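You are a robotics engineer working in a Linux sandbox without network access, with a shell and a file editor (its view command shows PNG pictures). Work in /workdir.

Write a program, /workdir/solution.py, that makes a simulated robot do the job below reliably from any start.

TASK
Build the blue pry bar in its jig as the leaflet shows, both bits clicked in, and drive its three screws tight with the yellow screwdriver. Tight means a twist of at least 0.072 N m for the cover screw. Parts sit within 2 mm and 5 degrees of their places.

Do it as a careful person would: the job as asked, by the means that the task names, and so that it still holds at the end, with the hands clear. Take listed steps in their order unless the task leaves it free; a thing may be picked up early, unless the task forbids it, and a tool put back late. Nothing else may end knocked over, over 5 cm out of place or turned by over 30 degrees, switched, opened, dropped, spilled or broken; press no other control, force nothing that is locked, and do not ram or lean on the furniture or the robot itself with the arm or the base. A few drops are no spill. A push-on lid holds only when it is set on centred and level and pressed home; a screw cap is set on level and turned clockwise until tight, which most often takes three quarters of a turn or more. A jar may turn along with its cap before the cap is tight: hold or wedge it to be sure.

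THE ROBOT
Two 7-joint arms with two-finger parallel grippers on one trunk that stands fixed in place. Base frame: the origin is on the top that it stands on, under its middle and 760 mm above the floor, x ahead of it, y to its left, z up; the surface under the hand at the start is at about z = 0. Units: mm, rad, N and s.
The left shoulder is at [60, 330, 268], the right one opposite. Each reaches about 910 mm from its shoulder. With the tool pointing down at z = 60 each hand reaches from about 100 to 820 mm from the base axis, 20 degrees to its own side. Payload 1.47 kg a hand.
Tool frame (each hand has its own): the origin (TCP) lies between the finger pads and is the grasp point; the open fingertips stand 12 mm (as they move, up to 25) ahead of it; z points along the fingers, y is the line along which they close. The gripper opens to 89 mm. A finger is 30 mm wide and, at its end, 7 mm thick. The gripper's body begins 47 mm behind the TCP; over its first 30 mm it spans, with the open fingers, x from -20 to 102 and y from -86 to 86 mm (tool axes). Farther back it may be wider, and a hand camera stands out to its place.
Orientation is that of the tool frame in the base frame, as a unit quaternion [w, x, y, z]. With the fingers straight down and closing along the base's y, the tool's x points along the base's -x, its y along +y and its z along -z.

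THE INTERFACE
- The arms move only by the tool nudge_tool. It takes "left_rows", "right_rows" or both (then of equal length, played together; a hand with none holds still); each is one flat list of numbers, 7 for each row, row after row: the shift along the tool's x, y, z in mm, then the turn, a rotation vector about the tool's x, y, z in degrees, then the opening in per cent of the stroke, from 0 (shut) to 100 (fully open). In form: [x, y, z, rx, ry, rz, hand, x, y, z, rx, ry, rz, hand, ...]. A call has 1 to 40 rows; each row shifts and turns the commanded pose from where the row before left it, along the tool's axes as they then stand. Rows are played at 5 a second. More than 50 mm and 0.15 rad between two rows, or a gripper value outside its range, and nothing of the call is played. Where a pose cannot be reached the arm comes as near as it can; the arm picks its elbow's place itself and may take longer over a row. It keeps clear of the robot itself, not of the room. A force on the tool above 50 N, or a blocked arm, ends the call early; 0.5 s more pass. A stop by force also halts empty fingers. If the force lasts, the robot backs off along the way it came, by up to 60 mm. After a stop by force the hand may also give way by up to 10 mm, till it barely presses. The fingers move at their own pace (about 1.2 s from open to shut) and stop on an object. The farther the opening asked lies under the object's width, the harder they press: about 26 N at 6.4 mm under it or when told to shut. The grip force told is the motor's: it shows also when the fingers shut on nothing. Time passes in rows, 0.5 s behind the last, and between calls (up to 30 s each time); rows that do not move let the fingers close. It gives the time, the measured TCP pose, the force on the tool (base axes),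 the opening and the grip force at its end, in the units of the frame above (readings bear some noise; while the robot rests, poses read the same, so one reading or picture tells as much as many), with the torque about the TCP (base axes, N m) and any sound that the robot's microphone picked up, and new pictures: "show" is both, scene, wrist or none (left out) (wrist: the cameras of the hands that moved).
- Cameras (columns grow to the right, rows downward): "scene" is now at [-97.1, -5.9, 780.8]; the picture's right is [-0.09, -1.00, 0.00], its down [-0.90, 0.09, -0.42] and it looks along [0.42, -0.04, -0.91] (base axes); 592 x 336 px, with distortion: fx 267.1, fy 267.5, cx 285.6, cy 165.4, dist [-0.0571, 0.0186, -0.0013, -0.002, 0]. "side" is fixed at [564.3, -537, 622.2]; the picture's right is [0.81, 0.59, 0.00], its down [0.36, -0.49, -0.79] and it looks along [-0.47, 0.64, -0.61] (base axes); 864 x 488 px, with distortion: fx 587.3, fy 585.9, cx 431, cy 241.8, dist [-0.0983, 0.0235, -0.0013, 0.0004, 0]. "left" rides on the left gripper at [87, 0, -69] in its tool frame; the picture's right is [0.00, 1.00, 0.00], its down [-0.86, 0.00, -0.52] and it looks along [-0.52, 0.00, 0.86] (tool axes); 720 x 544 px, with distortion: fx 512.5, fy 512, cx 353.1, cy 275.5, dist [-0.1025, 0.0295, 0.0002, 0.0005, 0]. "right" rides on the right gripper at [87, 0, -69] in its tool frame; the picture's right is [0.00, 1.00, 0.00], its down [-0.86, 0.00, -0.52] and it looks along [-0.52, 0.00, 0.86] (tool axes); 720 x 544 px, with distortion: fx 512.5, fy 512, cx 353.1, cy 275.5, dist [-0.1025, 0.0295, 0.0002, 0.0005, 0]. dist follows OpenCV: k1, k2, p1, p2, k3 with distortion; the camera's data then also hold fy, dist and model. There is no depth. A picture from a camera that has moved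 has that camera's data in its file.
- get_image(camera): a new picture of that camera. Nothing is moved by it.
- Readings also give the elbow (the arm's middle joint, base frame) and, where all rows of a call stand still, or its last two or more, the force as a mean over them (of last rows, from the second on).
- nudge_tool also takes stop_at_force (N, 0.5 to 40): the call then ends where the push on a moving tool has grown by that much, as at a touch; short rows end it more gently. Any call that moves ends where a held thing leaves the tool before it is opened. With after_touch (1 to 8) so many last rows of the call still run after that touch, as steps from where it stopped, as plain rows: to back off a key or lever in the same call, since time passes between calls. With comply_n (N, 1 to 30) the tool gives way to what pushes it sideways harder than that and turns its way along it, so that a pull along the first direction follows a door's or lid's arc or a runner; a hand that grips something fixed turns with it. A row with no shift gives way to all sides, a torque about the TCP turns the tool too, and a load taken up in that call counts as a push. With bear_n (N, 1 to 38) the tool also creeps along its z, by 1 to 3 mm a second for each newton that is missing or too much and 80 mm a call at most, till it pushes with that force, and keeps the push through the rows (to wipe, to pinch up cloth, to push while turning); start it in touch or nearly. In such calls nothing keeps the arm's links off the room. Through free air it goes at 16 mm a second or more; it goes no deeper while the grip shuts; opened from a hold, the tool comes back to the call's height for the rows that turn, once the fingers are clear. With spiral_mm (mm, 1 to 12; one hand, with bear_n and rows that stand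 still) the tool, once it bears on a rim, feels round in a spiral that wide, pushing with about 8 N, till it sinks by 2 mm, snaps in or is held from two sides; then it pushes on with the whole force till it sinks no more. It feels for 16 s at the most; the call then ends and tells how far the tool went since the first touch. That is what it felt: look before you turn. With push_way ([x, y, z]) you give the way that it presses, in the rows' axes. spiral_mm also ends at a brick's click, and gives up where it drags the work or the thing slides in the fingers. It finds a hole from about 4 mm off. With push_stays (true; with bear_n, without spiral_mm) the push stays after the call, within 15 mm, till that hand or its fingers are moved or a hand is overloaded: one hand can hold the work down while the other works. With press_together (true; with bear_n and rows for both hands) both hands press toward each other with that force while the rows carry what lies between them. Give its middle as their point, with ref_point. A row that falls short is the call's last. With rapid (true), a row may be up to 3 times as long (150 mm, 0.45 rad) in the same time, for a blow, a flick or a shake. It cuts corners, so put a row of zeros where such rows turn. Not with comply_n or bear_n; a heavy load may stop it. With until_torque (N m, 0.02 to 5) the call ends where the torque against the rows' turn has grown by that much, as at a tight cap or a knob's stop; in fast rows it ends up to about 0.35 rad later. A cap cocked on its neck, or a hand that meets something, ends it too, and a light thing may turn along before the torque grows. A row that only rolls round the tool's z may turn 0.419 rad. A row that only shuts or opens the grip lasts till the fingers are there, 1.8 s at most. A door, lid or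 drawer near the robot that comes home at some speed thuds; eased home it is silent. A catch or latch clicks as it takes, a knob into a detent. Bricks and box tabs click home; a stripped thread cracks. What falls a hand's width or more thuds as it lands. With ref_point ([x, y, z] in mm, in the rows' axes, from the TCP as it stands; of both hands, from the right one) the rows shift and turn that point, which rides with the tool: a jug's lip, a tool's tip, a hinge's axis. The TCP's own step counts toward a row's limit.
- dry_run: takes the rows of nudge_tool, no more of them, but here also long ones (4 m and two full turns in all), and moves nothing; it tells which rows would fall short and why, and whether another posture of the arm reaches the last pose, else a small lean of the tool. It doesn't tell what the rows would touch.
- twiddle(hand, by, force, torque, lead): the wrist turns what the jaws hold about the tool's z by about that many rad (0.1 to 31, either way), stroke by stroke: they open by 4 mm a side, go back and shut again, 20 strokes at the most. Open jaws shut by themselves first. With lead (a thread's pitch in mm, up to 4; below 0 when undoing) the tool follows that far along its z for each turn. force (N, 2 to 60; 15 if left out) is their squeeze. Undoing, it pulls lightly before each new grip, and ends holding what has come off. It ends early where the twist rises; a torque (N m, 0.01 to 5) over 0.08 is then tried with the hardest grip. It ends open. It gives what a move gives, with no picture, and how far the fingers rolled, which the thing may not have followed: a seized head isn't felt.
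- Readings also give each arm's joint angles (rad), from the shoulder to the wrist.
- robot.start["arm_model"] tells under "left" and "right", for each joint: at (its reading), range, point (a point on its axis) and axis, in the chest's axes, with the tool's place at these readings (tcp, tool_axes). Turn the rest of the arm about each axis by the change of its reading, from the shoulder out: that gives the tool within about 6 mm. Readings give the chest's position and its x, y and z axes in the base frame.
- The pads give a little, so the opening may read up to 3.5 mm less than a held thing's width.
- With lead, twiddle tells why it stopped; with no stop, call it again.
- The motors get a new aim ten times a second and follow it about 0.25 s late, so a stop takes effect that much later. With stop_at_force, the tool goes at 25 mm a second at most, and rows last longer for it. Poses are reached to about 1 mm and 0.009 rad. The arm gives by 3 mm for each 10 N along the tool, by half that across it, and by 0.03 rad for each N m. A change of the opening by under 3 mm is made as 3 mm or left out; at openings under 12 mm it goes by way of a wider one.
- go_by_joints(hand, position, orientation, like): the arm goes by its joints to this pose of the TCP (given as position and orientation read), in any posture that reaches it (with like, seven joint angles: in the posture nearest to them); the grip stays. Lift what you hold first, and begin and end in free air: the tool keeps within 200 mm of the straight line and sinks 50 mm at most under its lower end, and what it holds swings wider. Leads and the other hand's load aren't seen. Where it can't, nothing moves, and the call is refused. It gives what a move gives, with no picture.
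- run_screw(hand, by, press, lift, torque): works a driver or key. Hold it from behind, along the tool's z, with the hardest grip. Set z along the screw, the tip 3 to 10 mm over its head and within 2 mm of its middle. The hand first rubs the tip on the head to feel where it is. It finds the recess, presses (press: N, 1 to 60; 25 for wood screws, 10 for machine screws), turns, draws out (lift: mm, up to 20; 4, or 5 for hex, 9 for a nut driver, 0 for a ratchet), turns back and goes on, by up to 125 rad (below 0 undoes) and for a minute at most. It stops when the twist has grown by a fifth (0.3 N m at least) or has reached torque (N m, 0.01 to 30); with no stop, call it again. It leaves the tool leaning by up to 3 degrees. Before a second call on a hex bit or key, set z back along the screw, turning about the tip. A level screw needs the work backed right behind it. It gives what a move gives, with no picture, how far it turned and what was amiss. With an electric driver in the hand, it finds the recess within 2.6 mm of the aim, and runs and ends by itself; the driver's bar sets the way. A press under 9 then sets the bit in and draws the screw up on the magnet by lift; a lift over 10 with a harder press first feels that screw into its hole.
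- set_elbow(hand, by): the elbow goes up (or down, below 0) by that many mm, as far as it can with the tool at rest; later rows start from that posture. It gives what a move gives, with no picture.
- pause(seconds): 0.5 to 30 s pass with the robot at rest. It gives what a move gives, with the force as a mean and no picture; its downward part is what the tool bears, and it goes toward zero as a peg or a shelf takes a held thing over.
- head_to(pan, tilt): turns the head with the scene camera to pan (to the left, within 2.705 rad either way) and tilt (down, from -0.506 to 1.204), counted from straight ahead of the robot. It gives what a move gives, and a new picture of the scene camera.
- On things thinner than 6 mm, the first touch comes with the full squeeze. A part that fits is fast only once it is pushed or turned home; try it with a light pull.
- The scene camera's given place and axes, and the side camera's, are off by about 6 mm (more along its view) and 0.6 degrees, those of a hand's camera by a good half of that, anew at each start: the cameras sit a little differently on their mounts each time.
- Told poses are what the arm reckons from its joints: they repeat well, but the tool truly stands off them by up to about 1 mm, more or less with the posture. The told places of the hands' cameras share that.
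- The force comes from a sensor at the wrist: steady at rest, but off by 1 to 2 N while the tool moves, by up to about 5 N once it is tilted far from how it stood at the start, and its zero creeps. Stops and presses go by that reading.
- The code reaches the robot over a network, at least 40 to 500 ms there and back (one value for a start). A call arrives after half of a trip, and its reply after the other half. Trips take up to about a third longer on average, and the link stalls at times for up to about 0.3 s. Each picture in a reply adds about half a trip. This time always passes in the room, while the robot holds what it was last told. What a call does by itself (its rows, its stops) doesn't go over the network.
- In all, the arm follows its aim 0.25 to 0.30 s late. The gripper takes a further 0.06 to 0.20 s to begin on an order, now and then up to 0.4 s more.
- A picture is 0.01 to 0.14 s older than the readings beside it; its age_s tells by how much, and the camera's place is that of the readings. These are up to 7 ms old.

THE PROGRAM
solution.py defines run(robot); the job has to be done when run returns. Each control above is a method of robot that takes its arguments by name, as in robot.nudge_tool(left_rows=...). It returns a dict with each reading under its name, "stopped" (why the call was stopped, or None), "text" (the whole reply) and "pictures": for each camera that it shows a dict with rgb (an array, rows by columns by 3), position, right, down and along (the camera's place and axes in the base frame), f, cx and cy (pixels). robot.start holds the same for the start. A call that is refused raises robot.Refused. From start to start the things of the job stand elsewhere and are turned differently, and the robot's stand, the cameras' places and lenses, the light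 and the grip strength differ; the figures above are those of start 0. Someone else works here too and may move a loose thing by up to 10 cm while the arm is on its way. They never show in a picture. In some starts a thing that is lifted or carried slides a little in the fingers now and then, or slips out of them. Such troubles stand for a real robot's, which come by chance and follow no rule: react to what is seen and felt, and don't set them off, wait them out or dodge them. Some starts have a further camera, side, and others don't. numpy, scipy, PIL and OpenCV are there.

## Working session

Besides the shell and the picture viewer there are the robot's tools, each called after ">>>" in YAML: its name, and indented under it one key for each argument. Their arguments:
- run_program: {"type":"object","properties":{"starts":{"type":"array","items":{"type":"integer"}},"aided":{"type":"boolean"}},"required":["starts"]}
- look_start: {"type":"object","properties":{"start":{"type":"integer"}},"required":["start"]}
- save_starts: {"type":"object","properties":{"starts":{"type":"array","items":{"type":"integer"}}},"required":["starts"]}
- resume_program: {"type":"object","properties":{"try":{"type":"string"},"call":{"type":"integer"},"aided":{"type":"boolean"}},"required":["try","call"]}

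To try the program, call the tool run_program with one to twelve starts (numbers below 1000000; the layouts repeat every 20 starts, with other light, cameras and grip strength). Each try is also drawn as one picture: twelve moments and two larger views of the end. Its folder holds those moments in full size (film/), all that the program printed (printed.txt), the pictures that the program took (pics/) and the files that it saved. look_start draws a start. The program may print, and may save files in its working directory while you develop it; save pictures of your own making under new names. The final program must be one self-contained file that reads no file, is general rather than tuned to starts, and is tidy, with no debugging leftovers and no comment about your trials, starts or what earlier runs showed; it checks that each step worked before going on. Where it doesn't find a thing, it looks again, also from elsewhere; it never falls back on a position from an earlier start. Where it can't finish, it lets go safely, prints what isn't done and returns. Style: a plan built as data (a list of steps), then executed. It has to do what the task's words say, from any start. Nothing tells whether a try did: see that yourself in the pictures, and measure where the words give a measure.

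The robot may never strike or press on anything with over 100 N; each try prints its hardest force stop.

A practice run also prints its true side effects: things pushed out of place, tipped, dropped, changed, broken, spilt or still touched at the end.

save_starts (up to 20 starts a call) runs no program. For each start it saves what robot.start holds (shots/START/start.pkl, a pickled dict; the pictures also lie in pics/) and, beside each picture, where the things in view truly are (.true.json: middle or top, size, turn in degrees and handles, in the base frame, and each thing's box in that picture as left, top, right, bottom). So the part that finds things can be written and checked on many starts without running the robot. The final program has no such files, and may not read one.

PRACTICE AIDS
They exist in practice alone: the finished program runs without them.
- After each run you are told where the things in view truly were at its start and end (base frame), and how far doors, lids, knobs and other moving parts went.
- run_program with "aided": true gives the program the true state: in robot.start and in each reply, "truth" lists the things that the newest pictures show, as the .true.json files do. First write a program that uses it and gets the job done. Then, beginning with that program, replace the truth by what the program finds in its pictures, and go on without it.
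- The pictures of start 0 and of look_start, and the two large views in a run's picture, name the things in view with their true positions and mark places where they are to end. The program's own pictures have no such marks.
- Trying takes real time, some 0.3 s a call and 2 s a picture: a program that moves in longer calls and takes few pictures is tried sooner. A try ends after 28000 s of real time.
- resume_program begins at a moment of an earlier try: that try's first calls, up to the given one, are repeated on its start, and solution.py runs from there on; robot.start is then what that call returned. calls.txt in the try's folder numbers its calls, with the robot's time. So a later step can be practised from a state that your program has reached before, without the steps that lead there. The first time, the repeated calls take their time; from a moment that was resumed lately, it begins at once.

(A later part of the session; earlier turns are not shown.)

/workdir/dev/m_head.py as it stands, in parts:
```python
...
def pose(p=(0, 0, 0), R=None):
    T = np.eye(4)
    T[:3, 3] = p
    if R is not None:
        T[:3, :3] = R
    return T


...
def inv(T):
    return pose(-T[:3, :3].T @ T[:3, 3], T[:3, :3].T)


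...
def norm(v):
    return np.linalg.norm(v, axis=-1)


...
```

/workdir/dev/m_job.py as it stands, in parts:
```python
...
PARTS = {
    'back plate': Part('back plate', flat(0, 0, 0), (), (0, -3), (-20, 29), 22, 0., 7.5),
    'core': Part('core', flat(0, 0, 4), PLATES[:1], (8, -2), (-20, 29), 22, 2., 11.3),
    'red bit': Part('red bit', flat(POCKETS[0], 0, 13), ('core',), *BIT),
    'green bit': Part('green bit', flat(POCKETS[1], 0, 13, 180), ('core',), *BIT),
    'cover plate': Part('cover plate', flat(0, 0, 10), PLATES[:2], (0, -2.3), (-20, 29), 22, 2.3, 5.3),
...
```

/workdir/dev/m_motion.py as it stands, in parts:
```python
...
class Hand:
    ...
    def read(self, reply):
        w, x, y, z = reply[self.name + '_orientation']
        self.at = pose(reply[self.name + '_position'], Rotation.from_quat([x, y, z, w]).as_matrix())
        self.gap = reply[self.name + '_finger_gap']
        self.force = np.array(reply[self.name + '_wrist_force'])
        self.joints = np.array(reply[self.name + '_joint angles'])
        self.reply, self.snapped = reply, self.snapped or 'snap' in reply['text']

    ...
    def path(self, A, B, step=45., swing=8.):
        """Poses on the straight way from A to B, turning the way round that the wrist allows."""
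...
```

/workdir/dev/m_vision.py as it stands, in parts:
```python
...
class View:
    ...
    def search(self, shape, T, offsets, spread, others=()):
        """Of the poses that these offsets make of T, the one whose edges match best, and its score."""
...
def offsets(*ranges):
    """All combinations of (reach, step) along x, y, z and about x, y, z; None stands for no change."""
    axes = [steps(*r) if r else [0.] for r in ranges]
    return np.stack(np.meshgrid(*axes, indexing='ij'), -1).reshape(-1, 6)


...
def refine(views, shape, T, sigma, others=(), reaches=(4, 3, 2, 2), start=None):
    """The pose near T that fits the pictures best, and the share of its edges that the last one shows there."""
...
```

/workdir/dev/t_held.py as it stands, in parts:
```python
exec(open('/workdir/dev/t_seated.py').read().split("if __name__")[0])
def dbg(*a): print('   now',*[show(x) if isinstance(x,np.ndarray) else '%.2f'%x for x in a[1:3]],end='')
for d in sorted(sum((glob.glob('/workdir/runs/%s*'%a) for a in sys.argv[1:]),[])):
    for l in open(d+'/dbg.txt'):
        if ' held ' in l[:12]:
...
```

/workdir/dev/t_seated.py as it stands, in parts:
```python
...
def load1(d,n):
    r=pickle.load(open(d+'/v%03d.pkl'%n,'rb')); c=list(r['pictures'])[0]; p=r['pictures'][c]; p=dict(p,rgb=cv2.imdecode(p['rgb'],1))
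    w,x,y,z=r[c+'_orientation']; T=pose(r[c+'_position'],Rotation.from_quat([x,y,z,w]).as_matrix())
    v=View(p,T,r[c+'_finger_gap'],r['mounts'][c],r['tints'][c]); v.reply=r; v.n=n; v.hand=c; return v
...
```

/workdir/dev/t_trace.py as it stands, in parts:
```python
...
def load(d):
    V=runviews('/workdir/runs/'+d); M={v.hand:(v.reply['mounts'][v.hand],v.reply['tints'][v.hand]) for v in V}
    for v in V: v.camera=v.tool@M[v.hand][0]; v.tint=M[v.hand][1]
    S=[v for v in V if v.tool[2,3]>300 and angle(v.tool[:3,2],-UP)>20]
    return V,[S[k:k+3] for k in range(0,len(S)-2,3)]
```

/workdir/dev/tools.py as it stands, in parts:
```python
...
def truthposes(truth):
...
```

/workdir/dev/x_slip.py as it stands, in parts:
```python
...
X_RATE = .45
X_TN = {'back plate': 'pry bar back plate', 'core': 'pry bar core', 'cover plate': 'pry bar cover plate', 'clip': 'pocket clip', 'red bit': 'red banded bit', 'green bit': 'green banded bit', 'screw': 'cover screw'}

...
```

```bash
cd /workdir; cat dev/t_held.py | head -40; cat dev/t_seated.py | head -30; cat > dev/t_clipheld.py <<'EOF'
exec(open('/workdir/dev/t_seated.py').read().split('if __name__')[0])
import re
for d in sorted(glob.glob('/workdir/runs/0[34]*_start*')):
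    if int(os.path.basename(d)[:3])<33 or not os.path.exists(d+'/dbg.txt'): continue
    step=''; L=open(d+'/dbg.txt').read().split('\n')
    for i,l in enumerate(L):
        if '== step' in l: step=l
        if ' held ' in l and "'clip'" in step:
            n=int(l.split()[0][1:])
            if not os.path.exists(d+'/v%03d.pkl'%n): continue
            v=load1(d,n); r=pickle.load(open(d+'/v%03d.pkl'%n,'rb'))
            t=[t for t in r.get('truth') or [] if t['name']=='pocket clip']
            st=r.get('state'); 
            if not st: continue
            H=st['hands'][st['hand']]['held']; T=v.tool@H
            tr=truthposes(t).get('clip')
            rest=' '.join(x.split(None,1)[1][:42] for x in L[i+1:i+7] if 'short' in x or 'placed' in x)
            print(os.path.basename(d)[1:].replace('_start',' '),n,l.split('held')[1].split('|')[0],'true',None if tr is None else (inv(T)@tr)[:3,3].round(1),rest)
EOF
OMP_NUM_THREADS=1 timeout 500 python3 dev/t_clipheld.py
```

```text
exec(open('/workdir/dev/t_seated.py').read().split("if __name__")[0])
def dbg(*a): print('   now',*[show(x) if isinstance(x,np.ndarray) else '%.2f'%x for x in a[1:3]],end='')
for d in sorted(sum((glob.glob('/workdir/runs/%s*'%a) for a in sys.argv[1:]),[])):
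    for l in open(d+'/dbg.txt'):
        if ' held ' in l[:12]:
            n=int(l.split()[0][1:]); v=load1(d,n); st=v.reply['state']; j=jobof(v)
            h=Hand.__new__(Hand); vars(h).update(st['hands'][v.hand]); h.gap=v.gap; j.hand=h
            if PARTS[h.load].width<10: continue
            print(d[-3:],h.load[:5],l.strip()[:60].replace('-0.0','0').replace('0.0','0'),end='')
            t=time.process_time()
            try: j.see_held(v)
            except Trouble as e: print(e,end='')
            print(' %.1fs'%(time.process_time()-t))
exec(open('/workdir/dev/tools.py').read())
import re
def load1(d,n):
    r=pickle.load(open(d+'/v%03d.pkl'%n,'rb')); c=list(r['pictures'])[0]; p=r['pictures'][c]; p=dict(p,rgb=cv2.imdecode(p['rgb'],1))
    w,x,y,z=r[c+'_orientation']; T=pose(r[c+'_position'],Rotation.from_quat([x,y,z,w]).as_matrix())
    v=View(p,T,r[c+'_finger_gap'],r['mounts'][c],r['tints'][c]); v.reply=r; v.n=n; v.hand=c; return v
def jobof(v):
    j=Job.__new__(Job); vars(j).update(copy.deepcopy(v.reply['state']['job'])); return j
if __name__=='__main__' and len(sys.argv)>1:
  for d in sorted(glob.glob('/workdir/runs/%s_*'%sys.argv[1])):
    name=None
    for l in open(d+'/dbg.txt'):
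        m=re.search(r"== step \d+ \('(.*)',\)",l)
        if m: name=m.group(1)
        if ' placed ' in l and name in PARTS and PARTS[name].width<10:
            n=int(l.split()[0][1:]); views=[load1(d,n-1),load1(d,n)]; j=jobof(views[1]); part=PARTS[name]
            try: j.see_jig(views,[(part.shape,j.seat(name))])
            except Trouble: continue
            rest=[(j.assembly(),j.jig)]
            sigma=(1.5,1.5,2,.01,.01,.01) if part.kind=='screw' else (1.5,1.5,2,1,1,2)
            T,share=max((refine(views,part.shape,raised(j.seat(name),dz),sigma,rest) for dz in (0,2,4)),key=lambda t:t[1])
            aw=[matches(v,part.shape,T,2,rest)[3] for v in views]; off=inv(j.seat(name))@T
            tn={'red bit':'red banded bit','green bit':'green banded bit'}.get(name,'cover screw')
            tr=[np.array(t['centre']) for t in views[1].reply.get('truth') or [] if t['name']==tn]
            c=carry(j.seat(name),(0,0,8*(part.kind=='screw'))); e=min((t-c for t in tr),key=norm,default=np.full(3,99))
            print(d[-3:],n,name[:5],*['%d/%d'%((abs(a)<1).sum(),len(a)) for a in aw],'col %.2f %.2f'%tuple(colour_score(v,part.shape,T) for v in views),off[:3,3].round(1),'OK' if norm(e)<2.5 else 'no',e.round(0) if 2.5<norm(e)<30 else '')
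33 132 175  0.68 [0.4 0.1 0.1 true [-0.1 -0.3 -0.4] short 0.27 [-0.2, 0.5, -0.2] None [-0.2 0. placed 0.67 1.00 [-0.4 0.3 0.4|-0.1 -0.2 0
33 133 230  0.65 [0.2 0.1 0.0 true [ 0.1 -0.7 -0.6] short 0.59 [0.0, -0.5, 0.4] None [0.2 -0.1 placed 0.71 1.00 [-0.5 0.0 0.6|0.1 0.1 -0.
33 134 177  0.70 [0.2 -0.3 -0.0 true [-0.7 -0.8 -0.3] short 0.72 [0.2, 0.5, -0.4] None [-0.1 0.3 placed 0.65 0.99 [-0.7 0.4 0.4|0.0 0.2 0.1
33 137 175  0.56 [0.6 -0.0 -0.0 true [ 0.2 -0.3 -0.8] short 1.23 [0.3, -0.1, 0.5] None [0.8 -0.3 placed 0.80 0.93 [-0.2 0.0 -0.4|0.1 -0.1 -
37 402 226  0.71 [-0.3 -0.0 -0.0 true None short 0.42 [-0.5, -0.5, -0.4] None [-0.6 - placed 0.72 0.99 [-0.0 0.3 -0.4|0.0 -0.1 -
37 404 162  0.69 [-0.1 0.2 0.0 true None short 3.24 [0.5, 0.3, 0.0] stopped in row 
37 404 165  0.80 [0.0 -0.1 0.0 true None short 3.06 [0.5, 0.2, 0.1] stopped in row 
37 404 168  0.78 [-0.0 -0.0 0.0 true None short 2.60 [0.4, 0.3, -0.1] stopped in row
37 404 171  0.77 [-0.0 -0.0 0.0 true None short 0.30 [0.4, 0.4, -0.2] None [0.6 0.1  placed 0.69 0.85 [-0.5 -0.0 0.7|0.1 -0.1 -
37 410 323  0.70 [-1.6 -0.0 -2.0 true None short -0.54 [0.8, 0.2, -0.5] stopped in ro TROUBLE the left hand stopped short: out o
37 412 167  0.59 [-0.3 0.1 -0.0 true None short 1.60 [0.8, 1.4, 1.3] None [-0.2 0.0  placed 0.72 1.00 [-0.0 -0.4 -0.0|-0.1 -0.4
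37 414 121  0.72 [-0.1 -0.0 0.0 true None short 0.84 [0.3, -0.4, -0.1] None [0.1 -0. placed 0.69 1.00 [0.0 -0.1 0.1|-0.1 0.1 0.
37 415 142  0.70 [-1.7 0.1 -1.9 true None short 1.01 [0.2, 0.2, 0.6] None [-1.1 -0.4 placed 0.72 0.94 [-0.2 0.1 0.2|-0.0 -0.1 -
37 418 126  0.67 [0.1 -0.1 -0.0 true None short 0.51 [0.0, -0.7, 1.5] None [0.4 -0.2 placed 0.69 1.00 [-0.4 -0.2 -0.3|0.0 0.2 0
37 419 131  0.73 [-0.2 0.2 -0.0 true None short 5.58 [-0.5, 0.0, 0.6] stopped in row
37 419 134  0.79 [-0.0 0.1 -0.0 true None short 5.60 [-0.5, -0.1, 0.5] stopped in ro
37 419 137  0.77 [-0.0 0.0 -0.0 true None short 5.37 [-0.1, -0.3, 0.3] stopped in ro
37 419 140  0.79 [-0.0 -0.0 -0.0 true None short 5.56 [-0.2, 0.0, 0.3] stopped in row
37 419 143  0.78 [-0.0 0.0 -0.0 true None short 5.13 [-0.3, -0.4, 0.3] stopped in ro
37 419 146  0.78 [-0.0 -0.0 -0.0 true None short 5.57 [-0.3, -0.2, 0.2] stopped in ro
37 419 149  0.78 [-0.0 -0.0 -0.0 true None short 4.73 [-0.1, 0.0, 0.3] stopped in row
37 419 152  0.78 [-0.0 0.0 -0.0 true None short 4.60 [-0.4, -0.2, 0.3] stopped in ro
37 419 172  0.65 [0.1 0.1 0.0 true None short 5.86 [-0.5, -0.1, 0.4] stopped in ro
37 419 175  0.68 [-0.1 0.0 0.0 true None short 5.96 [-0.4, 0.0, 0.4] stopped in row
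37 419 178  0.68 [0.1 0.0 0.0 true None short 5.81 [-0.3, -0.3, 0.7] stopped in ro
37 419 181  0.68 [0.0 0.0 0.0 true None short 6.25 [-0.2, -0.1, 0.3] stopped in ro
37 419 184  0.66 [-0.0 0.0 0.0 true None short 5.73 [-0.4, 0.1, 0.3] stopped in row
37 419 187  0.78 [-0.1 -0.0 0.0 true None short 5.85 [-0.4, 0.3, 0.1] stopped in row
37 419 190  0.80 [-0.0 0.0 0.0 true None short 5.84 [-0.5, 0.1, 0.0] stopped in row
37 419 193  0.81 [-0.1 -0.0 0.0 true None short 6.02 [-0.3, 0.1, 0.2] stopped in row
37 419 213  0.70 [0.1 0.0 0.1 true None short 5.76 [-0.5, -0.2, 0.5] stopped in ro
37 419 216  0.74 [-0.0 0.0 0.1 true None short 6.15 [-0.3, 0.0, 0.6] stopped in row
37 419 219  0.71 [-0.0 0.0 0.0 true None short 3.23 [-0.1, -0.3, 0.0] stopped in ro
37 419 222  0.72 [-0.0 -0.0 0.0 true None short 1.82 [-0.7, -0.3, -0.2] stopped in r placed 0.68 1.00 [-0.6 -0.1 0.3|-0.1 -0.2 
39 420 123  0.57 [-0.3 0.0 0.0 true [-0.6 -0.4 -1. ] short 0.63 [0.4, -0.3, 2.6] None [0.8 -0.1 placed 0.62 1.00 [-0.2 -0.0 0.4|0.1 -0.2 -
39 421 150  0.81 [-0.2 -0.0 0.0 true [ 0.5 -0.1 -0.2] short 0.77 [-0.4, -0.9, 0.1] None [0.1 -0. placed 0.68 0.80 [1.1 0.0 0.6|-0.1 0.0 0.1
39 423 136  0.53 [0.6 -0.2 0.0 true [ 1.2 -0.  -0.7] short 1.29 [0.3, 0.0, 0.7] stopped in row  placed 0.66 1.00 [0.0 0.6 0.5|0.1 -0.0 -0.
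39 425 118  0.65 [-0.4 0.0 -0.0 true [ 0.4  0.1 -0.3] short 0.72 [-0.7, 0.1, 0.3] stopped in row placed 0.71 1.00 [-0.1 0.2 -0.3|-0.2 0.0 -
39 426 238  0.70 [-0.6 -0.0 -0.0 true [-0.1 -0.4  0.3] short 3.18 [-0.2, 0.1, 1.0] stopped in row
39 426 241  0.77 [-0.0 -0.0 -0.0 true [ 1.1 -0.5 -0.2] short 0.01 [0.2, 0.7, 0.3] None [0.1 -0.6  placed 0.74 0.99 [0.3 -0.3 0.2|0.0 -0.3 -1
39 427 120  0.67 [-0.4 -0.1 0.0 true [ 1.1 -0.1 -1.7] short 1.41 [-0.3, -0.2, 0.1] stopped in ro placed 0.66 1.00 [-0.1 0.4 0.6|0.1 0.1 -0.
39 428 119  0.67 [0.6 -0.1 -0.0 true [ 1.3  0.8 -0.9] short 0.35 [0.0, 0.0, 0.0] None [-0.3 -0.8 placed 0.67 1.00 [0.3 0.6 -0.3|-0.0 0.3 -0
43 442 342  0.68 [0.2 0.0 -0.1 true [ 0.3 -0.5 -0.4] short 2.84 [-0.4, 0.2, 0.5] stopped in row
43 442 345  0.68 [-0.1 0.0 -0.0 true [-0.1 -0.5 -0.2] short 0.63 [0.1, 1.4, 0.8] None [0.6 0.2 - placed 0.70 1.00 [-0.0 -0.1 -0.3|-0.2 -0.6
43 449 119  0.75 [0.4 0.1 0.0 true [ 0.9  0.1 -0.2] short 0.20 [-0.3, -0.3, 1.0] None [0.3 0.0 placed 0.70 1.00 [-0.4 0.0 -0.4|-0.2 0.0 0
43 450 215  0.70 [-0.4 0.1 0.0 true [-0.5 -0.4 -0.3] short 0.65 [-0.6, 0.3, 1.7] None [0.3 0.3  placed 0.72 1.00 [-0.3 -0.3 -0.1|0.1 -0.1 
43 451 135  0.56 [0.9 -0.1 -0.0 true [-0.5 -0.3  1.1] short 1.88 [-0.1, 0.9, 2.6] None [0.4 -0.4 placed 0.50 0.98 [-1.6 -0.4 2.9|0.0 0.0 -1
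43 451 175  0.45 [-0.3 0.1 -0.0 true [ 0.9 -0.4 -1.4] short 1.41 [-0.2, -2.1, 2.0] None [0.3 -0. placed 0.70 0.99 [0.4 -0.3 0.1|0.0 0.2 0.4
43 454 112  0.70 [0.0 -0.1 -0.0 true [-0.3 -0.5  0.2] short 0.75 [0.1, 0.2, -0.5] None [-0.3 -0. placed 0.68 1.00 [-0.0 0.1 0.3|-0.0 -0.0 0
43 457 117  0.57 [-3.3 -0.1 -3.0 true [ 0.3 -0.2 -0. ] short 0.97 [-0.3, 0.3, 0.0] None [0.1 -0.3 placed 0.40 1.00 [2.0 0.1 2.3|-0.1 -0.1 -0
43 457 170  0.59 [-6.5 0.0 -6.0 true [-0.3 -0.5 -0.9] short 0.76 [-0.3, 0.0, 0.7] None [0.1 -0.1 placed 0.24 0.86 [1.2 -0.3 2.5|0.0 -0.1 -2
43 457 200  0.74 [0.6 -0.0 -0.0 true [0.3 0.3 0. ] short 1.48 [-0.3, -0.4, 0.9] stopped in ro placed 0.67 1.00 [-0.6 -0.0 0.3|-0.1 0.2 0
43 458 140  0.75 [-0.2 0.1 0.0 true [-0.7 -0.2 -0.5] short 0.39 [-0.2, -0.1, 0.3] None [0.3 -0. placed 0.73 1.00 [-0.3 0.1 -0.3|0.1 0.1 -0
```

```bash
cd /workdir; cat > dev/t_allheld.py <<'EOF'
exec(open('/workdir/dev/t_seated.py').read().split('if __name__')[0])
import re
for d in sorted(glob.glob('/workdir/runs/0[234]*_start*')):
    if not os.path.exists(d+'/dbg.txt'): continue
    step=''; L=open(d+'/dbg.txt').read().split('\n')
    for i,l in enumerate(L):
        if '== step' in l: step=l
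        if ' held ' in l[:14]:
            n=int(l.split()[0][1:])
            if not os.path.exists(d+'/v%03d.pkl'%n): continue
            r=pickle.load(open(d+'/v%03d.pkl'%n,'rb')); st=r.get('state')
            if not st: continue
            h=st['hands'][st['hand']]; c=st['hand']; w,x,y,z=r[c+'_orientation']; tool=pose(r[c+'_position'],Rotation.from_quat([x,y,z,w]).as_matrix())
            T=tool@h['held']; P=truthposes(r.get('truth') or []); name=h['load']
            tr=min(P.get('screws',[None]),key=lambda U:0 if U is None else norm((U-T)[:3,3])) if 'screw' in name else P.get(name)
            e=None if tr is None else (inv(T)@tr)[:3,3].round(1)
            m=re.search(r'\[(\S+) (\S+) (\S+)\|(\S+) (\S+) (\S+)\]',l)
            if not m: continue
            o=np.array([float(x) for x in m.groups()])
            if norm(o[:3])>1.5 or abs(o[4])>1.5 or (e is not None and norm(e)>2.5):
                rest=' '.join(x.split(None,1)[1][:34 if 'placed' in x else 11] for x in L[i+1:i+7] if 'short' in x or 'placed' in x)
                print(os.path.basename(d)[1:].replace('_start',' '),n,name[:5],l.split('held')[1].split('|')[0],o[4],'true',e,rest)
EOF
OMP_NUM_THREADS=1 timeout 500 python3 dev/t_allheld.py
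```

```text
25 40 64 green  0.50 [2.0 -0.1 0.0 0.0 true None short 0.75  placed 0.67 [-1.2 -0.1 -0.5|0.0 0.
27 73 32 core  0.57 [-2.7 0.1 -0.2 0.7 true None short 13.11
27 73 75 green  0.34 [-2.1 0.6 0.0 -0.0 true None short 0.68  placed 0.33 [-0.1 0.5 1.6|0.1 0.0 
32 123 182 rear   0.59 [3.0 0.1 -0.0 -0.0 true [-0.1 -0.1 -3.1] short 12.02
32 123 185 rear   0.54 [-0.1 -0.0 -0.0 0.0 true [-2.8 -0.1 -2.7] short 12.16
32 123 188 rear   0.57 [-0.1 -0.0 -0.0 0.0 true [-3.2 -0.5 -2.9] short 12.42
32 123 191 rear   0.57 [-0.1 0.0 -0.0 0.0 true [-2.7 -0.2 -3.4] short 12.11
32 123 194 rear   0.58 [-0.0 -0.0 -0.0 0.0 true [-3.  -0.1 -3.3] short 12.13
32 123 197 rear   0.60 [-0.0 0.0 -0.0 0.0 true [-3.2 -0.3 -3.2] short 8.42 
32 123 200 rear   0.61 [0.1 0.0 -0.0 0.0 true [-2.7  0.  -3.2] short 11.77
32 127 75 green  0.46 [-2.5 -0.0 0.0 0.0 true [-0.2  0.7  0.4] short -0.10 placed 0.31 0.58 [-0.1 0.0 4.0|-0.
33 133 81 core  0.68 [0.9 -0.3 -0.2 0.3 true [ 1.6 -1.  -1.8] short -0.05 placed 0.90 1.00 [-0.5 0.1 -0.3|0.
33 133 147 red b  0.77 [-3.0 -0.0 0.0 0.0 true [ 0.7 -0.5  2.4] short -0.17 placed 0.30 0.53 [-0.3 -0.0 2.1|0.
33 134 109 green  0.86 [2.1 0.0 -0.0 0.0 true [0.3 0.9 0.4] short -0.08 placed 0.50 1.00 [-0.6 0.3 0.3|-0.
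33 135 50 core  0.45 [-4.2 0.6 -0.1 0.8 true [-0.9  0.  -5.3] short 12.40
33 135 53 core  0.33 [-3.4 -0.1 0.0 0.2 true [ 3.3 -0.1 -5.6] short 12.14
33 135 56 core  0.37 [4.3 -0.1 -0.1 0.2 true [ 6.6  0.4 -5.7] short 12.86
33 135 59 core  0.34 [-0.4 -0.8 -0.1 0.1 true [ 2.6 -0.7 -5.9] short 14.81
37 402 73 core  0.69 [-1.4 -0.1 -2.7 0.3 true None short 8.83 
37 410 323 clip  0.70 [-1.6 -0.0 -2.0 0.1 true None short -0.54 TROUBLE the
37 415 142 clip  0.70 [-1.7 0.1 -1.9 0.2 true None short 1.01  placed 0.72 0.94 [-0.2 0.1 0.2|-0.
37 419 31 back   0.70 [0.4 -0.1 -2.1 -0.5 true None short 0.11  placed 0.76 0.98 [-0.4 -0.3 -0.2|-
39 421 46 core  0.58 [2.1 -0.2 -5.0 -1.2 true [-0.6  0.8 -3.7] short 7.34 
39 421 49 core  0.72 [0.1 -0.0 -0.1 0.1 true [-2.2  1.2  0.7] short 7.52 
39 421 52 core  0.70 [0.0 0.0 -0.0 0.1 true [-1.9  1.   1.3] short 7.47 
39 421 55 core  0.70 [-0.0 -0.0 0.0 0.0 true [-2.4  1.2  1.3] short 7.38 
39 421 58 core  0.69 [-0.1 -0.0 0.1 0.0 true [-2.6  0.4  1.1] short 7.70 
39 421 61 core  0.71 [0.0 -0.0 0.0 0.1 true [-2.2  1.3  1.1] short 7.13 
39 421 64 core  0.70 [0.0 -0.0 -0.0 0.0 true [-2.3  1.   1.1] short -0.50 placed 0.88 1.00 [0.5 -0.1 -0.3|-0
39 421 78 red b  1.01 [1.6 0.0 -0.0 0.0 true [-0.4  0.6  0.2] short 0.66  placed 0.49 1.00 [-0.8 0.1 0.2|-0.
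39 426 34 back   0.70 [-0.6 -0.2 -2.8 0.3 true [ 0.3  0.3 -2.8] short 1.34  placed 0.89 0.98 [0.2 0.0 -0.2|0.0
39 426 48 core  0.63 [-0.4 -0.4 -0.0 4.2 true [-0.1 -0.  -3.9] short 5.20 
39 426 51 core  0.66 [-0.4 0.3 -3.5 -3.0 true [ 0.7  0.5 -6.8] short 9.08 
39 426 205 cover  0.74 [0.7 -0.2 0.2 0.2 true [ 2.1 -0.2 -2.2] short 1.95 
39 426 214 cover  0.75 [0.0 0.0 0.1 -0.0 true [ 1.  -0.1 -2.4] short 0.68  placed 0.81 0.91 [-0.7 0.4 -0.6|0.
39 426 268 rear   0.60 [0.1 -0.0 -0.0 0.1 true [ 2.5 -0.6 -0.6] short -0.60 placed 0.64 1.00 [0.5 -0.1 1.3|0.0
39 428 45 core  0.61 [1.1 -0.0 -4.1 -0.4 true [-0.9  0.8 -2.6] short -0.37 placed 0.81 0.98 [-0.2 0.2 -0.6|-0
39 428 99 cover  0.62 [1.1 -0.0 -2.0 -1.3 true [ 0.3  0.7 -0.4] short 0.09  placed 0.81 0.97 [-0.4 0.1 -0.6|0.
39 430 171 green  0.46 [-3.7 0.0 -0.0 0.0 true [-0.2  0.8  0.8] short 0.67  placed 0.33 0.31 [-0.6 0.6 1.5|0.0
39 430 212 green  0.51 [1.2 0.0 0.0 0.0 true [-1.4 -0.3 -5.4] short 0.79  placed 0.67 1.00 [0.1 0.3 -0.4|0.0
43 442 46 back   0.67 [-1.3 -0.0 -4.0 0.4 true [ 0.1 -0.1 -3.8] short 0.89  placed 0.89 0.98 [0.1 -0.1 0.1|-0.
43 451 35 back   0.70 [0.9 0.0 -1.7 -0.0 true [ 0.3  0.1 -1.9] short 4.47 
43 457 29 back   0.72 [0.5 -0.1 -3.1 -1.0 true [ 0.1 -0.3 -3. ] short 0.76  placed 0.85 0.98 [-0.3 -0.3 -0.4|0
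43 457 117 clip  0.57 [-3.3 -0.1 -3.0 0.0 true [ 0.3 -0.2 -0. ] short 0.97  placed 0.40 1.00 [2.0 0.1 2.3|-0.1
43 457 170 clip  0.59 [-6.5 0.0 -6.0 -0.0 true [-0.3 -0.5 -0.9] short 0.76  placed 0.24 0.86 [1.2 -0.3 2.5|0.0
```

```bash
cd /workdir; cat > dev/t_hyp.py <<'EOF'
exec(open('/workdir/dev/t_seated.py').read().split('if __name__')[0])
out=[]
for d in sorted(glob.glob('/workdir/runs/0[34]*_start*'))[int(sys.argv[1])::2]:
    if int(os.path.basename(d)[:3])<32 or not os.path.exists(d+'/dbg.txt'): continue
    L=open(d+'/dbg.txt').read().split('\n')
    for i,l in enumerate(L):
        if ' held ' in l[:14] and 'gripped' in ''.join(L[i-2:i]):
            n=int(l.split()[0][1:])
            if not os.path.exists(d+'/v%03d.pkl'%n): continue
            view=load1(d,n); r=view.reply; st=r.get('state')
            if not st: continue
            h=st['hands'][st['hand']]; name=h['load']; part=PARTS[name]
            if 'bit' in name: continue
            T0=view.tool@h['held']; P=truthposes(r.get('truth') or [])
            tr=min(P.get('screws',[None]),key=lambda U:0 if U is None else norm((U-T0)[:3,3])) if 'screw' in name else P.get(name)
            e=None if tr is None else (inv(T0)@tr)[:3,3].round(1)
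            sigma = (3, .5, .5, .5, 1, 1) if part.width > 20 else (3, .5, .3, .5, .5, .01 if part.kind == 'screw' else 1)
            slides = offsets((8, .3), (.6, .3), None, None, (6, 1.5) if part.width > 20 else None, None)
            fits=[]
            for sunk in (0,1,2,3,4,5,6,7):
                start = view.search(part.shape, T0 @ pose((0, 0, -sunk)), slides, 1)[0]
                T, share = refine([view], part.shape, start, sigma, reaches=(3, 2, 2))
                D=inv(T0)@T; fits.append((sunk,share,*D[:3,3],np.sign(h['held'][0,0])))
            out.append((os.path.basename(d),n,name,e,np.array(fits)))
pickle.dump(out,open('/tmp/hyp%s.pkl'%sys.argv[1],'wb')); print(len(out))
EOF
(OMP_NUM_THREADS=1 timeout 560 python3 dev/t_hyp.py 0 & OMP_NUM_THREADS=1 timeout 560 python3 dev/t_hyp.py 1; wait)
cat > dev/t_hyp2.py <<'EOF'
import pickle,numpy as np
D=sorted(pickle.load(open('/tmp/hyp0.pkl','rb'))+pickle.load(open('/tmp/hyp1.pkl','rb')),key=lambda d:d[:2])
def pick(f,a,b,c,screw):
    f=f[[0,2,3,4,5,6,7]] if not screw else f[[0,2,3,4]]
    return f[np.argmax(f[:,1]-a*(f[:,0]>0)-b*np.maximum(0,abs(f[:,2])-c))]
for d,n,name,e,f in D:
    s='screw' in name
    old=f[0] if s else pick(f,.13,0,0,s); new=pick(f,.08,.08,1,s)
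    if old[0]>0 or new[0]>0 or (e is not None and e[2]<-1.8) or abs(old[2])>1.3:
        print(d[1:].replace('_start',' '),n,name[:5],'true',None if e is None else e[[0,2]],'old %d %.1f new %d %.1f |'%(old[0],old[2],new[0],new[2]),' '.join('%.2f/%.1f'%(r[1],r[2]) for r in f[[0,2,3,4,5,6]]))
EOF
python3 dev/t_hyp2.py
```

```text
104
103
32 123 44 back  true [ 1.1 -2.2] old 0 0.7 new 0 0.7 | 0.71/0.7 0.70/-0.6 0.64/-1.2 0.52/-2.4 0.46/-3.5 0.43/-4.6
32 127 41 core true [ 0.2 -1.4] old 0 -0.1 new 2 1.1 | 0.67/-0.1 0.77/1.1 0.69/2.0 0.59/3.5 0.53/4.7 0.49/5.5
33 135 50 core true [-0.9 -5.3] old 5 0.2 new 5 0.2 | 0.46/-3.7 0.56/-2.1 0.62/-1.2 0.70/-0.3 0.73/0.2 0.70/1.2
37 402 73 core true None old 3 -1.4 new 3 -1.4 | 0.67/0.1 0.77/-0.7 0.82/-1.4 0.68/-2.4 0.65/-3.3 0.44/-4.7
37 410 323 clip true None old 2 -1.6 new 2 -1.6 | 0.57/0.5 0.83/-1.6 0.71/-2.6 0.61/-3.6 0.58/-5.3 0.59/-6.1
37 415 142 clip true None old 2 -1.7 new 2 -1.7 | 0.64/0.3 0.83/-1.7 0.69/-2.9 0.64/-4.0 0.61/-5.3 0.60/-6.1
37 419 31 back  true None old 2 0.4 new 2 0.4 | 0.64/-0.0 0.83/0.4 0.71/-0.1 0.63/0.2 0.56/-0.1 0.53/-0.1
39 421 46 core true [-0.6 -3.7] old 5 2.1 new 4 1.0 | 0.55/-2.2 0.65/-0.4 0.69/0.4 0.70/1.0 0.71/2.1 0.68/3.2
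39 426 34 back  true [ 0.3 -2.8] old 3 -0.6 new 3 -0.6 | 0.69/-0.9 0.75/0.0 0.83/-0.6 0.69/-1.1 0.63/-1.8 0.44/-0.1
39 426 48 core true [-0.1 -3.9] old 0 -0.4 new 3 -0.5 | 0.63/-0.4 0.65/0.5 0.75/-0.5 0.72/-1.2 0.57/-2.4 0.44/-4.1
39 426 205 cover true [ 2.1 -2.2] old 0 0.7 new 0 0.7 | 0.74/0.7 0.55/-0.2 0.56/-3.1 0.41/-3.6 0.40/-4.4 0.38/0.8
39 428 45 core true [-0.9 -2.6] old 4 1.1 new 4 1.1 | 0.49/-2.5 0.59/-0.5 0.68/-0.0 0.74/1.1 0.67/1.4 0.60/2.9
39 428 99 cover true [ 0.3 -0.4] old 2 1.1 new 2 1.1 | 0.58/-0.0 0.75/1.1 0.73/1.2 0.61/2.6 0.62/1.4 0.56/1.4
39 430 118 back  true [-0.1 -1.9] old 0 -0.1 new 0 -0.1 | 0.74/-0.1 0.78/-1.4 0.67/-1.8 0.52/-3.8 0.39/-5.2 0.45/0.8
43 442 46 back  true [ 0.1 -3.8] old 4 -1.3 new 4 -1.3 | 0.65/-1.2 0.69/-0.1 0.73/-0.7 0.80/-1.3 0.74/-1.7 0.53/-0.5
43 450 104 back  true [ 1.1 -1.4] old 0 1.3 new 0 1.3 | 0.75/1.3 0.68/-0.1 0.64/-1.9 0.58/-3.3 0.44/2.6 0.43/1.8
43 451 35 back  true [ 0.3 -1.9] old 2 0.9 new 2 0.9 | 0.70/0.2 0.83/0.9 0.66/1.3 0.44/0.8 0.51/1.2 0.52/0.8
43 451 175 clip true [ 0.9 -1.4] old 0 -0.3 new 2 1.2 | 0.45/-0.3 0.55/1.2 0.55/1.9 0.53/3.4 0.52/4.4 0.49/3.7
43 457 29 back  true [ 0.1 -3. ] old 3 0.5 new 3 0.5 | 0.56/-0.0 0.72/-0.2 0.85/0.5 0.76/1.1 0.60/0.6 0.56/0.3
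43 457 117 clip true [ 0.3 -0. ] old 3 -3.3 new 0 -0.2 | 0.55/-0.2 0.67/-2.0 0.70/-3.3 0.59/-4.7 0.65/-5.3 0.61/-6.1
43 457 170 clip true [-0.3 -0.9] old 6 -6.5 new 0 0.0 | 0.55/0.0 0.69/-2.2 0.68/-3.2 0.61/-4.3 0.66/-5.3 0.72/-6.5
```

```bash
cd /workdir; ls dev; wc -l dev/m_*.py; cat dev/final.sh dev/build.sh dev/edit.py
```

```text
an1.py
ba0.py
ba1.py
ba_drv.py
ba_jig.pkl
ba_tray.pkl
base0.py
brief.py
build.sh
cal1.pkl
cal1.py
cal2.py
call.py
edit.py
final.sh
lay.py
layouts.pkl
lint.py
logwrap.py
m_fallen.py
m_find.py
m_grasp.py
m_head.py
m_job.py
m_job_draft.py
m_job_v1.py
m_job_v2.py
m_job_v3.py
m_motion.py
m_shapes.py
m_vision.py
mont.py
motion0.py
mounts.pkl
resume.sh
short.sh
sum.sh
t_allheld.py
t_bar.py
t_bitheld.py
t_board.py
t_clipheld.py
t_close.py
t_fallen.py
t_find.py
t_fold.py
t_grip.py
t_grip2.py
t_heads.py
t_held.py
t_hyp.py
t_hyp2.py
t_leaf.py
t_leaf2.py
t_room.py
t_room2.py
t_room3.py
t_seated.py
t_seated2.py
t_seated3.py
t_sgrip.py
t_short.py
t_sight.py
t_tilt.py
t_trace.py
t_truth.py
t_twist.py
t_weight.py
tools.py
vis0.py
x_collect.py
x_drag.py
x_drive.py
x_drop.py
x_hand.py
x_meet.py
x_out.py
x_probe.py
x_reach.py
x_reach2.py
x_reach3.py
x_slide.py
x_slip.py
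   202 dev/m_fallen.py
   197 dev/m_find.py
   106 dev/m_grasp.py
    83 dev/m_head.py
  1122 dev/m_job.py
   240 dev/m_job_draft.py
   589 dev/m_job_v1.py
   711 dev/m_job_v2.py
   816 dev/m_job_v3.py
   213 dev/m_motion.py
   266 dev/m_shapes.py
   205 dev/m_vision.py
  4750 total
#!/bin/bash
# builds the final solution.py: no dbg lines, no logging wrapper
cd /workdir/dev
cat m_head.py m_shapes.py m_vision.py m_find.py m_fallen.py m_motion.py m_grasp.py m_job.py | grep -v '^ *dbg(' > ../solution.py
python3 -c "import ast;ast.parse(open('/workdir/solution.py').read())" && python3 lint.py ../solution.py
#!/bin/bash
# usage: build.sh [-l] files...   (-l adds the dev logging wrapper)
cd /workdir/dev
if [ "$1" = "-l" ]; then shift; L=logwrap.py; fi
cat m_head.py m_shapes.py m_vision.py m_find.py m_fallen.py m_motion.py m_grasp.py "$@" $L > ../solution.py
python3 -c "import ast;ast.parse(open('/workdir/solution.py').read())"
def sub(f, a, b, many=False):
    f='/workdir/dev/'+f; s=open(f).read(); assert s.count(a)>=1, (f,a); assert many or s.count(a)==1,(f,a,s.count(a)); open(f,'w').write(s.replace(a,b))
def between(f, a, b, new):
    f='/workdir/dev/'+f; s=open(f).read(); i=s.index(a); j=s.index(b,i+1) if b else len(s); open(f,'w').write(s[:i]+new+s[j:])
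```

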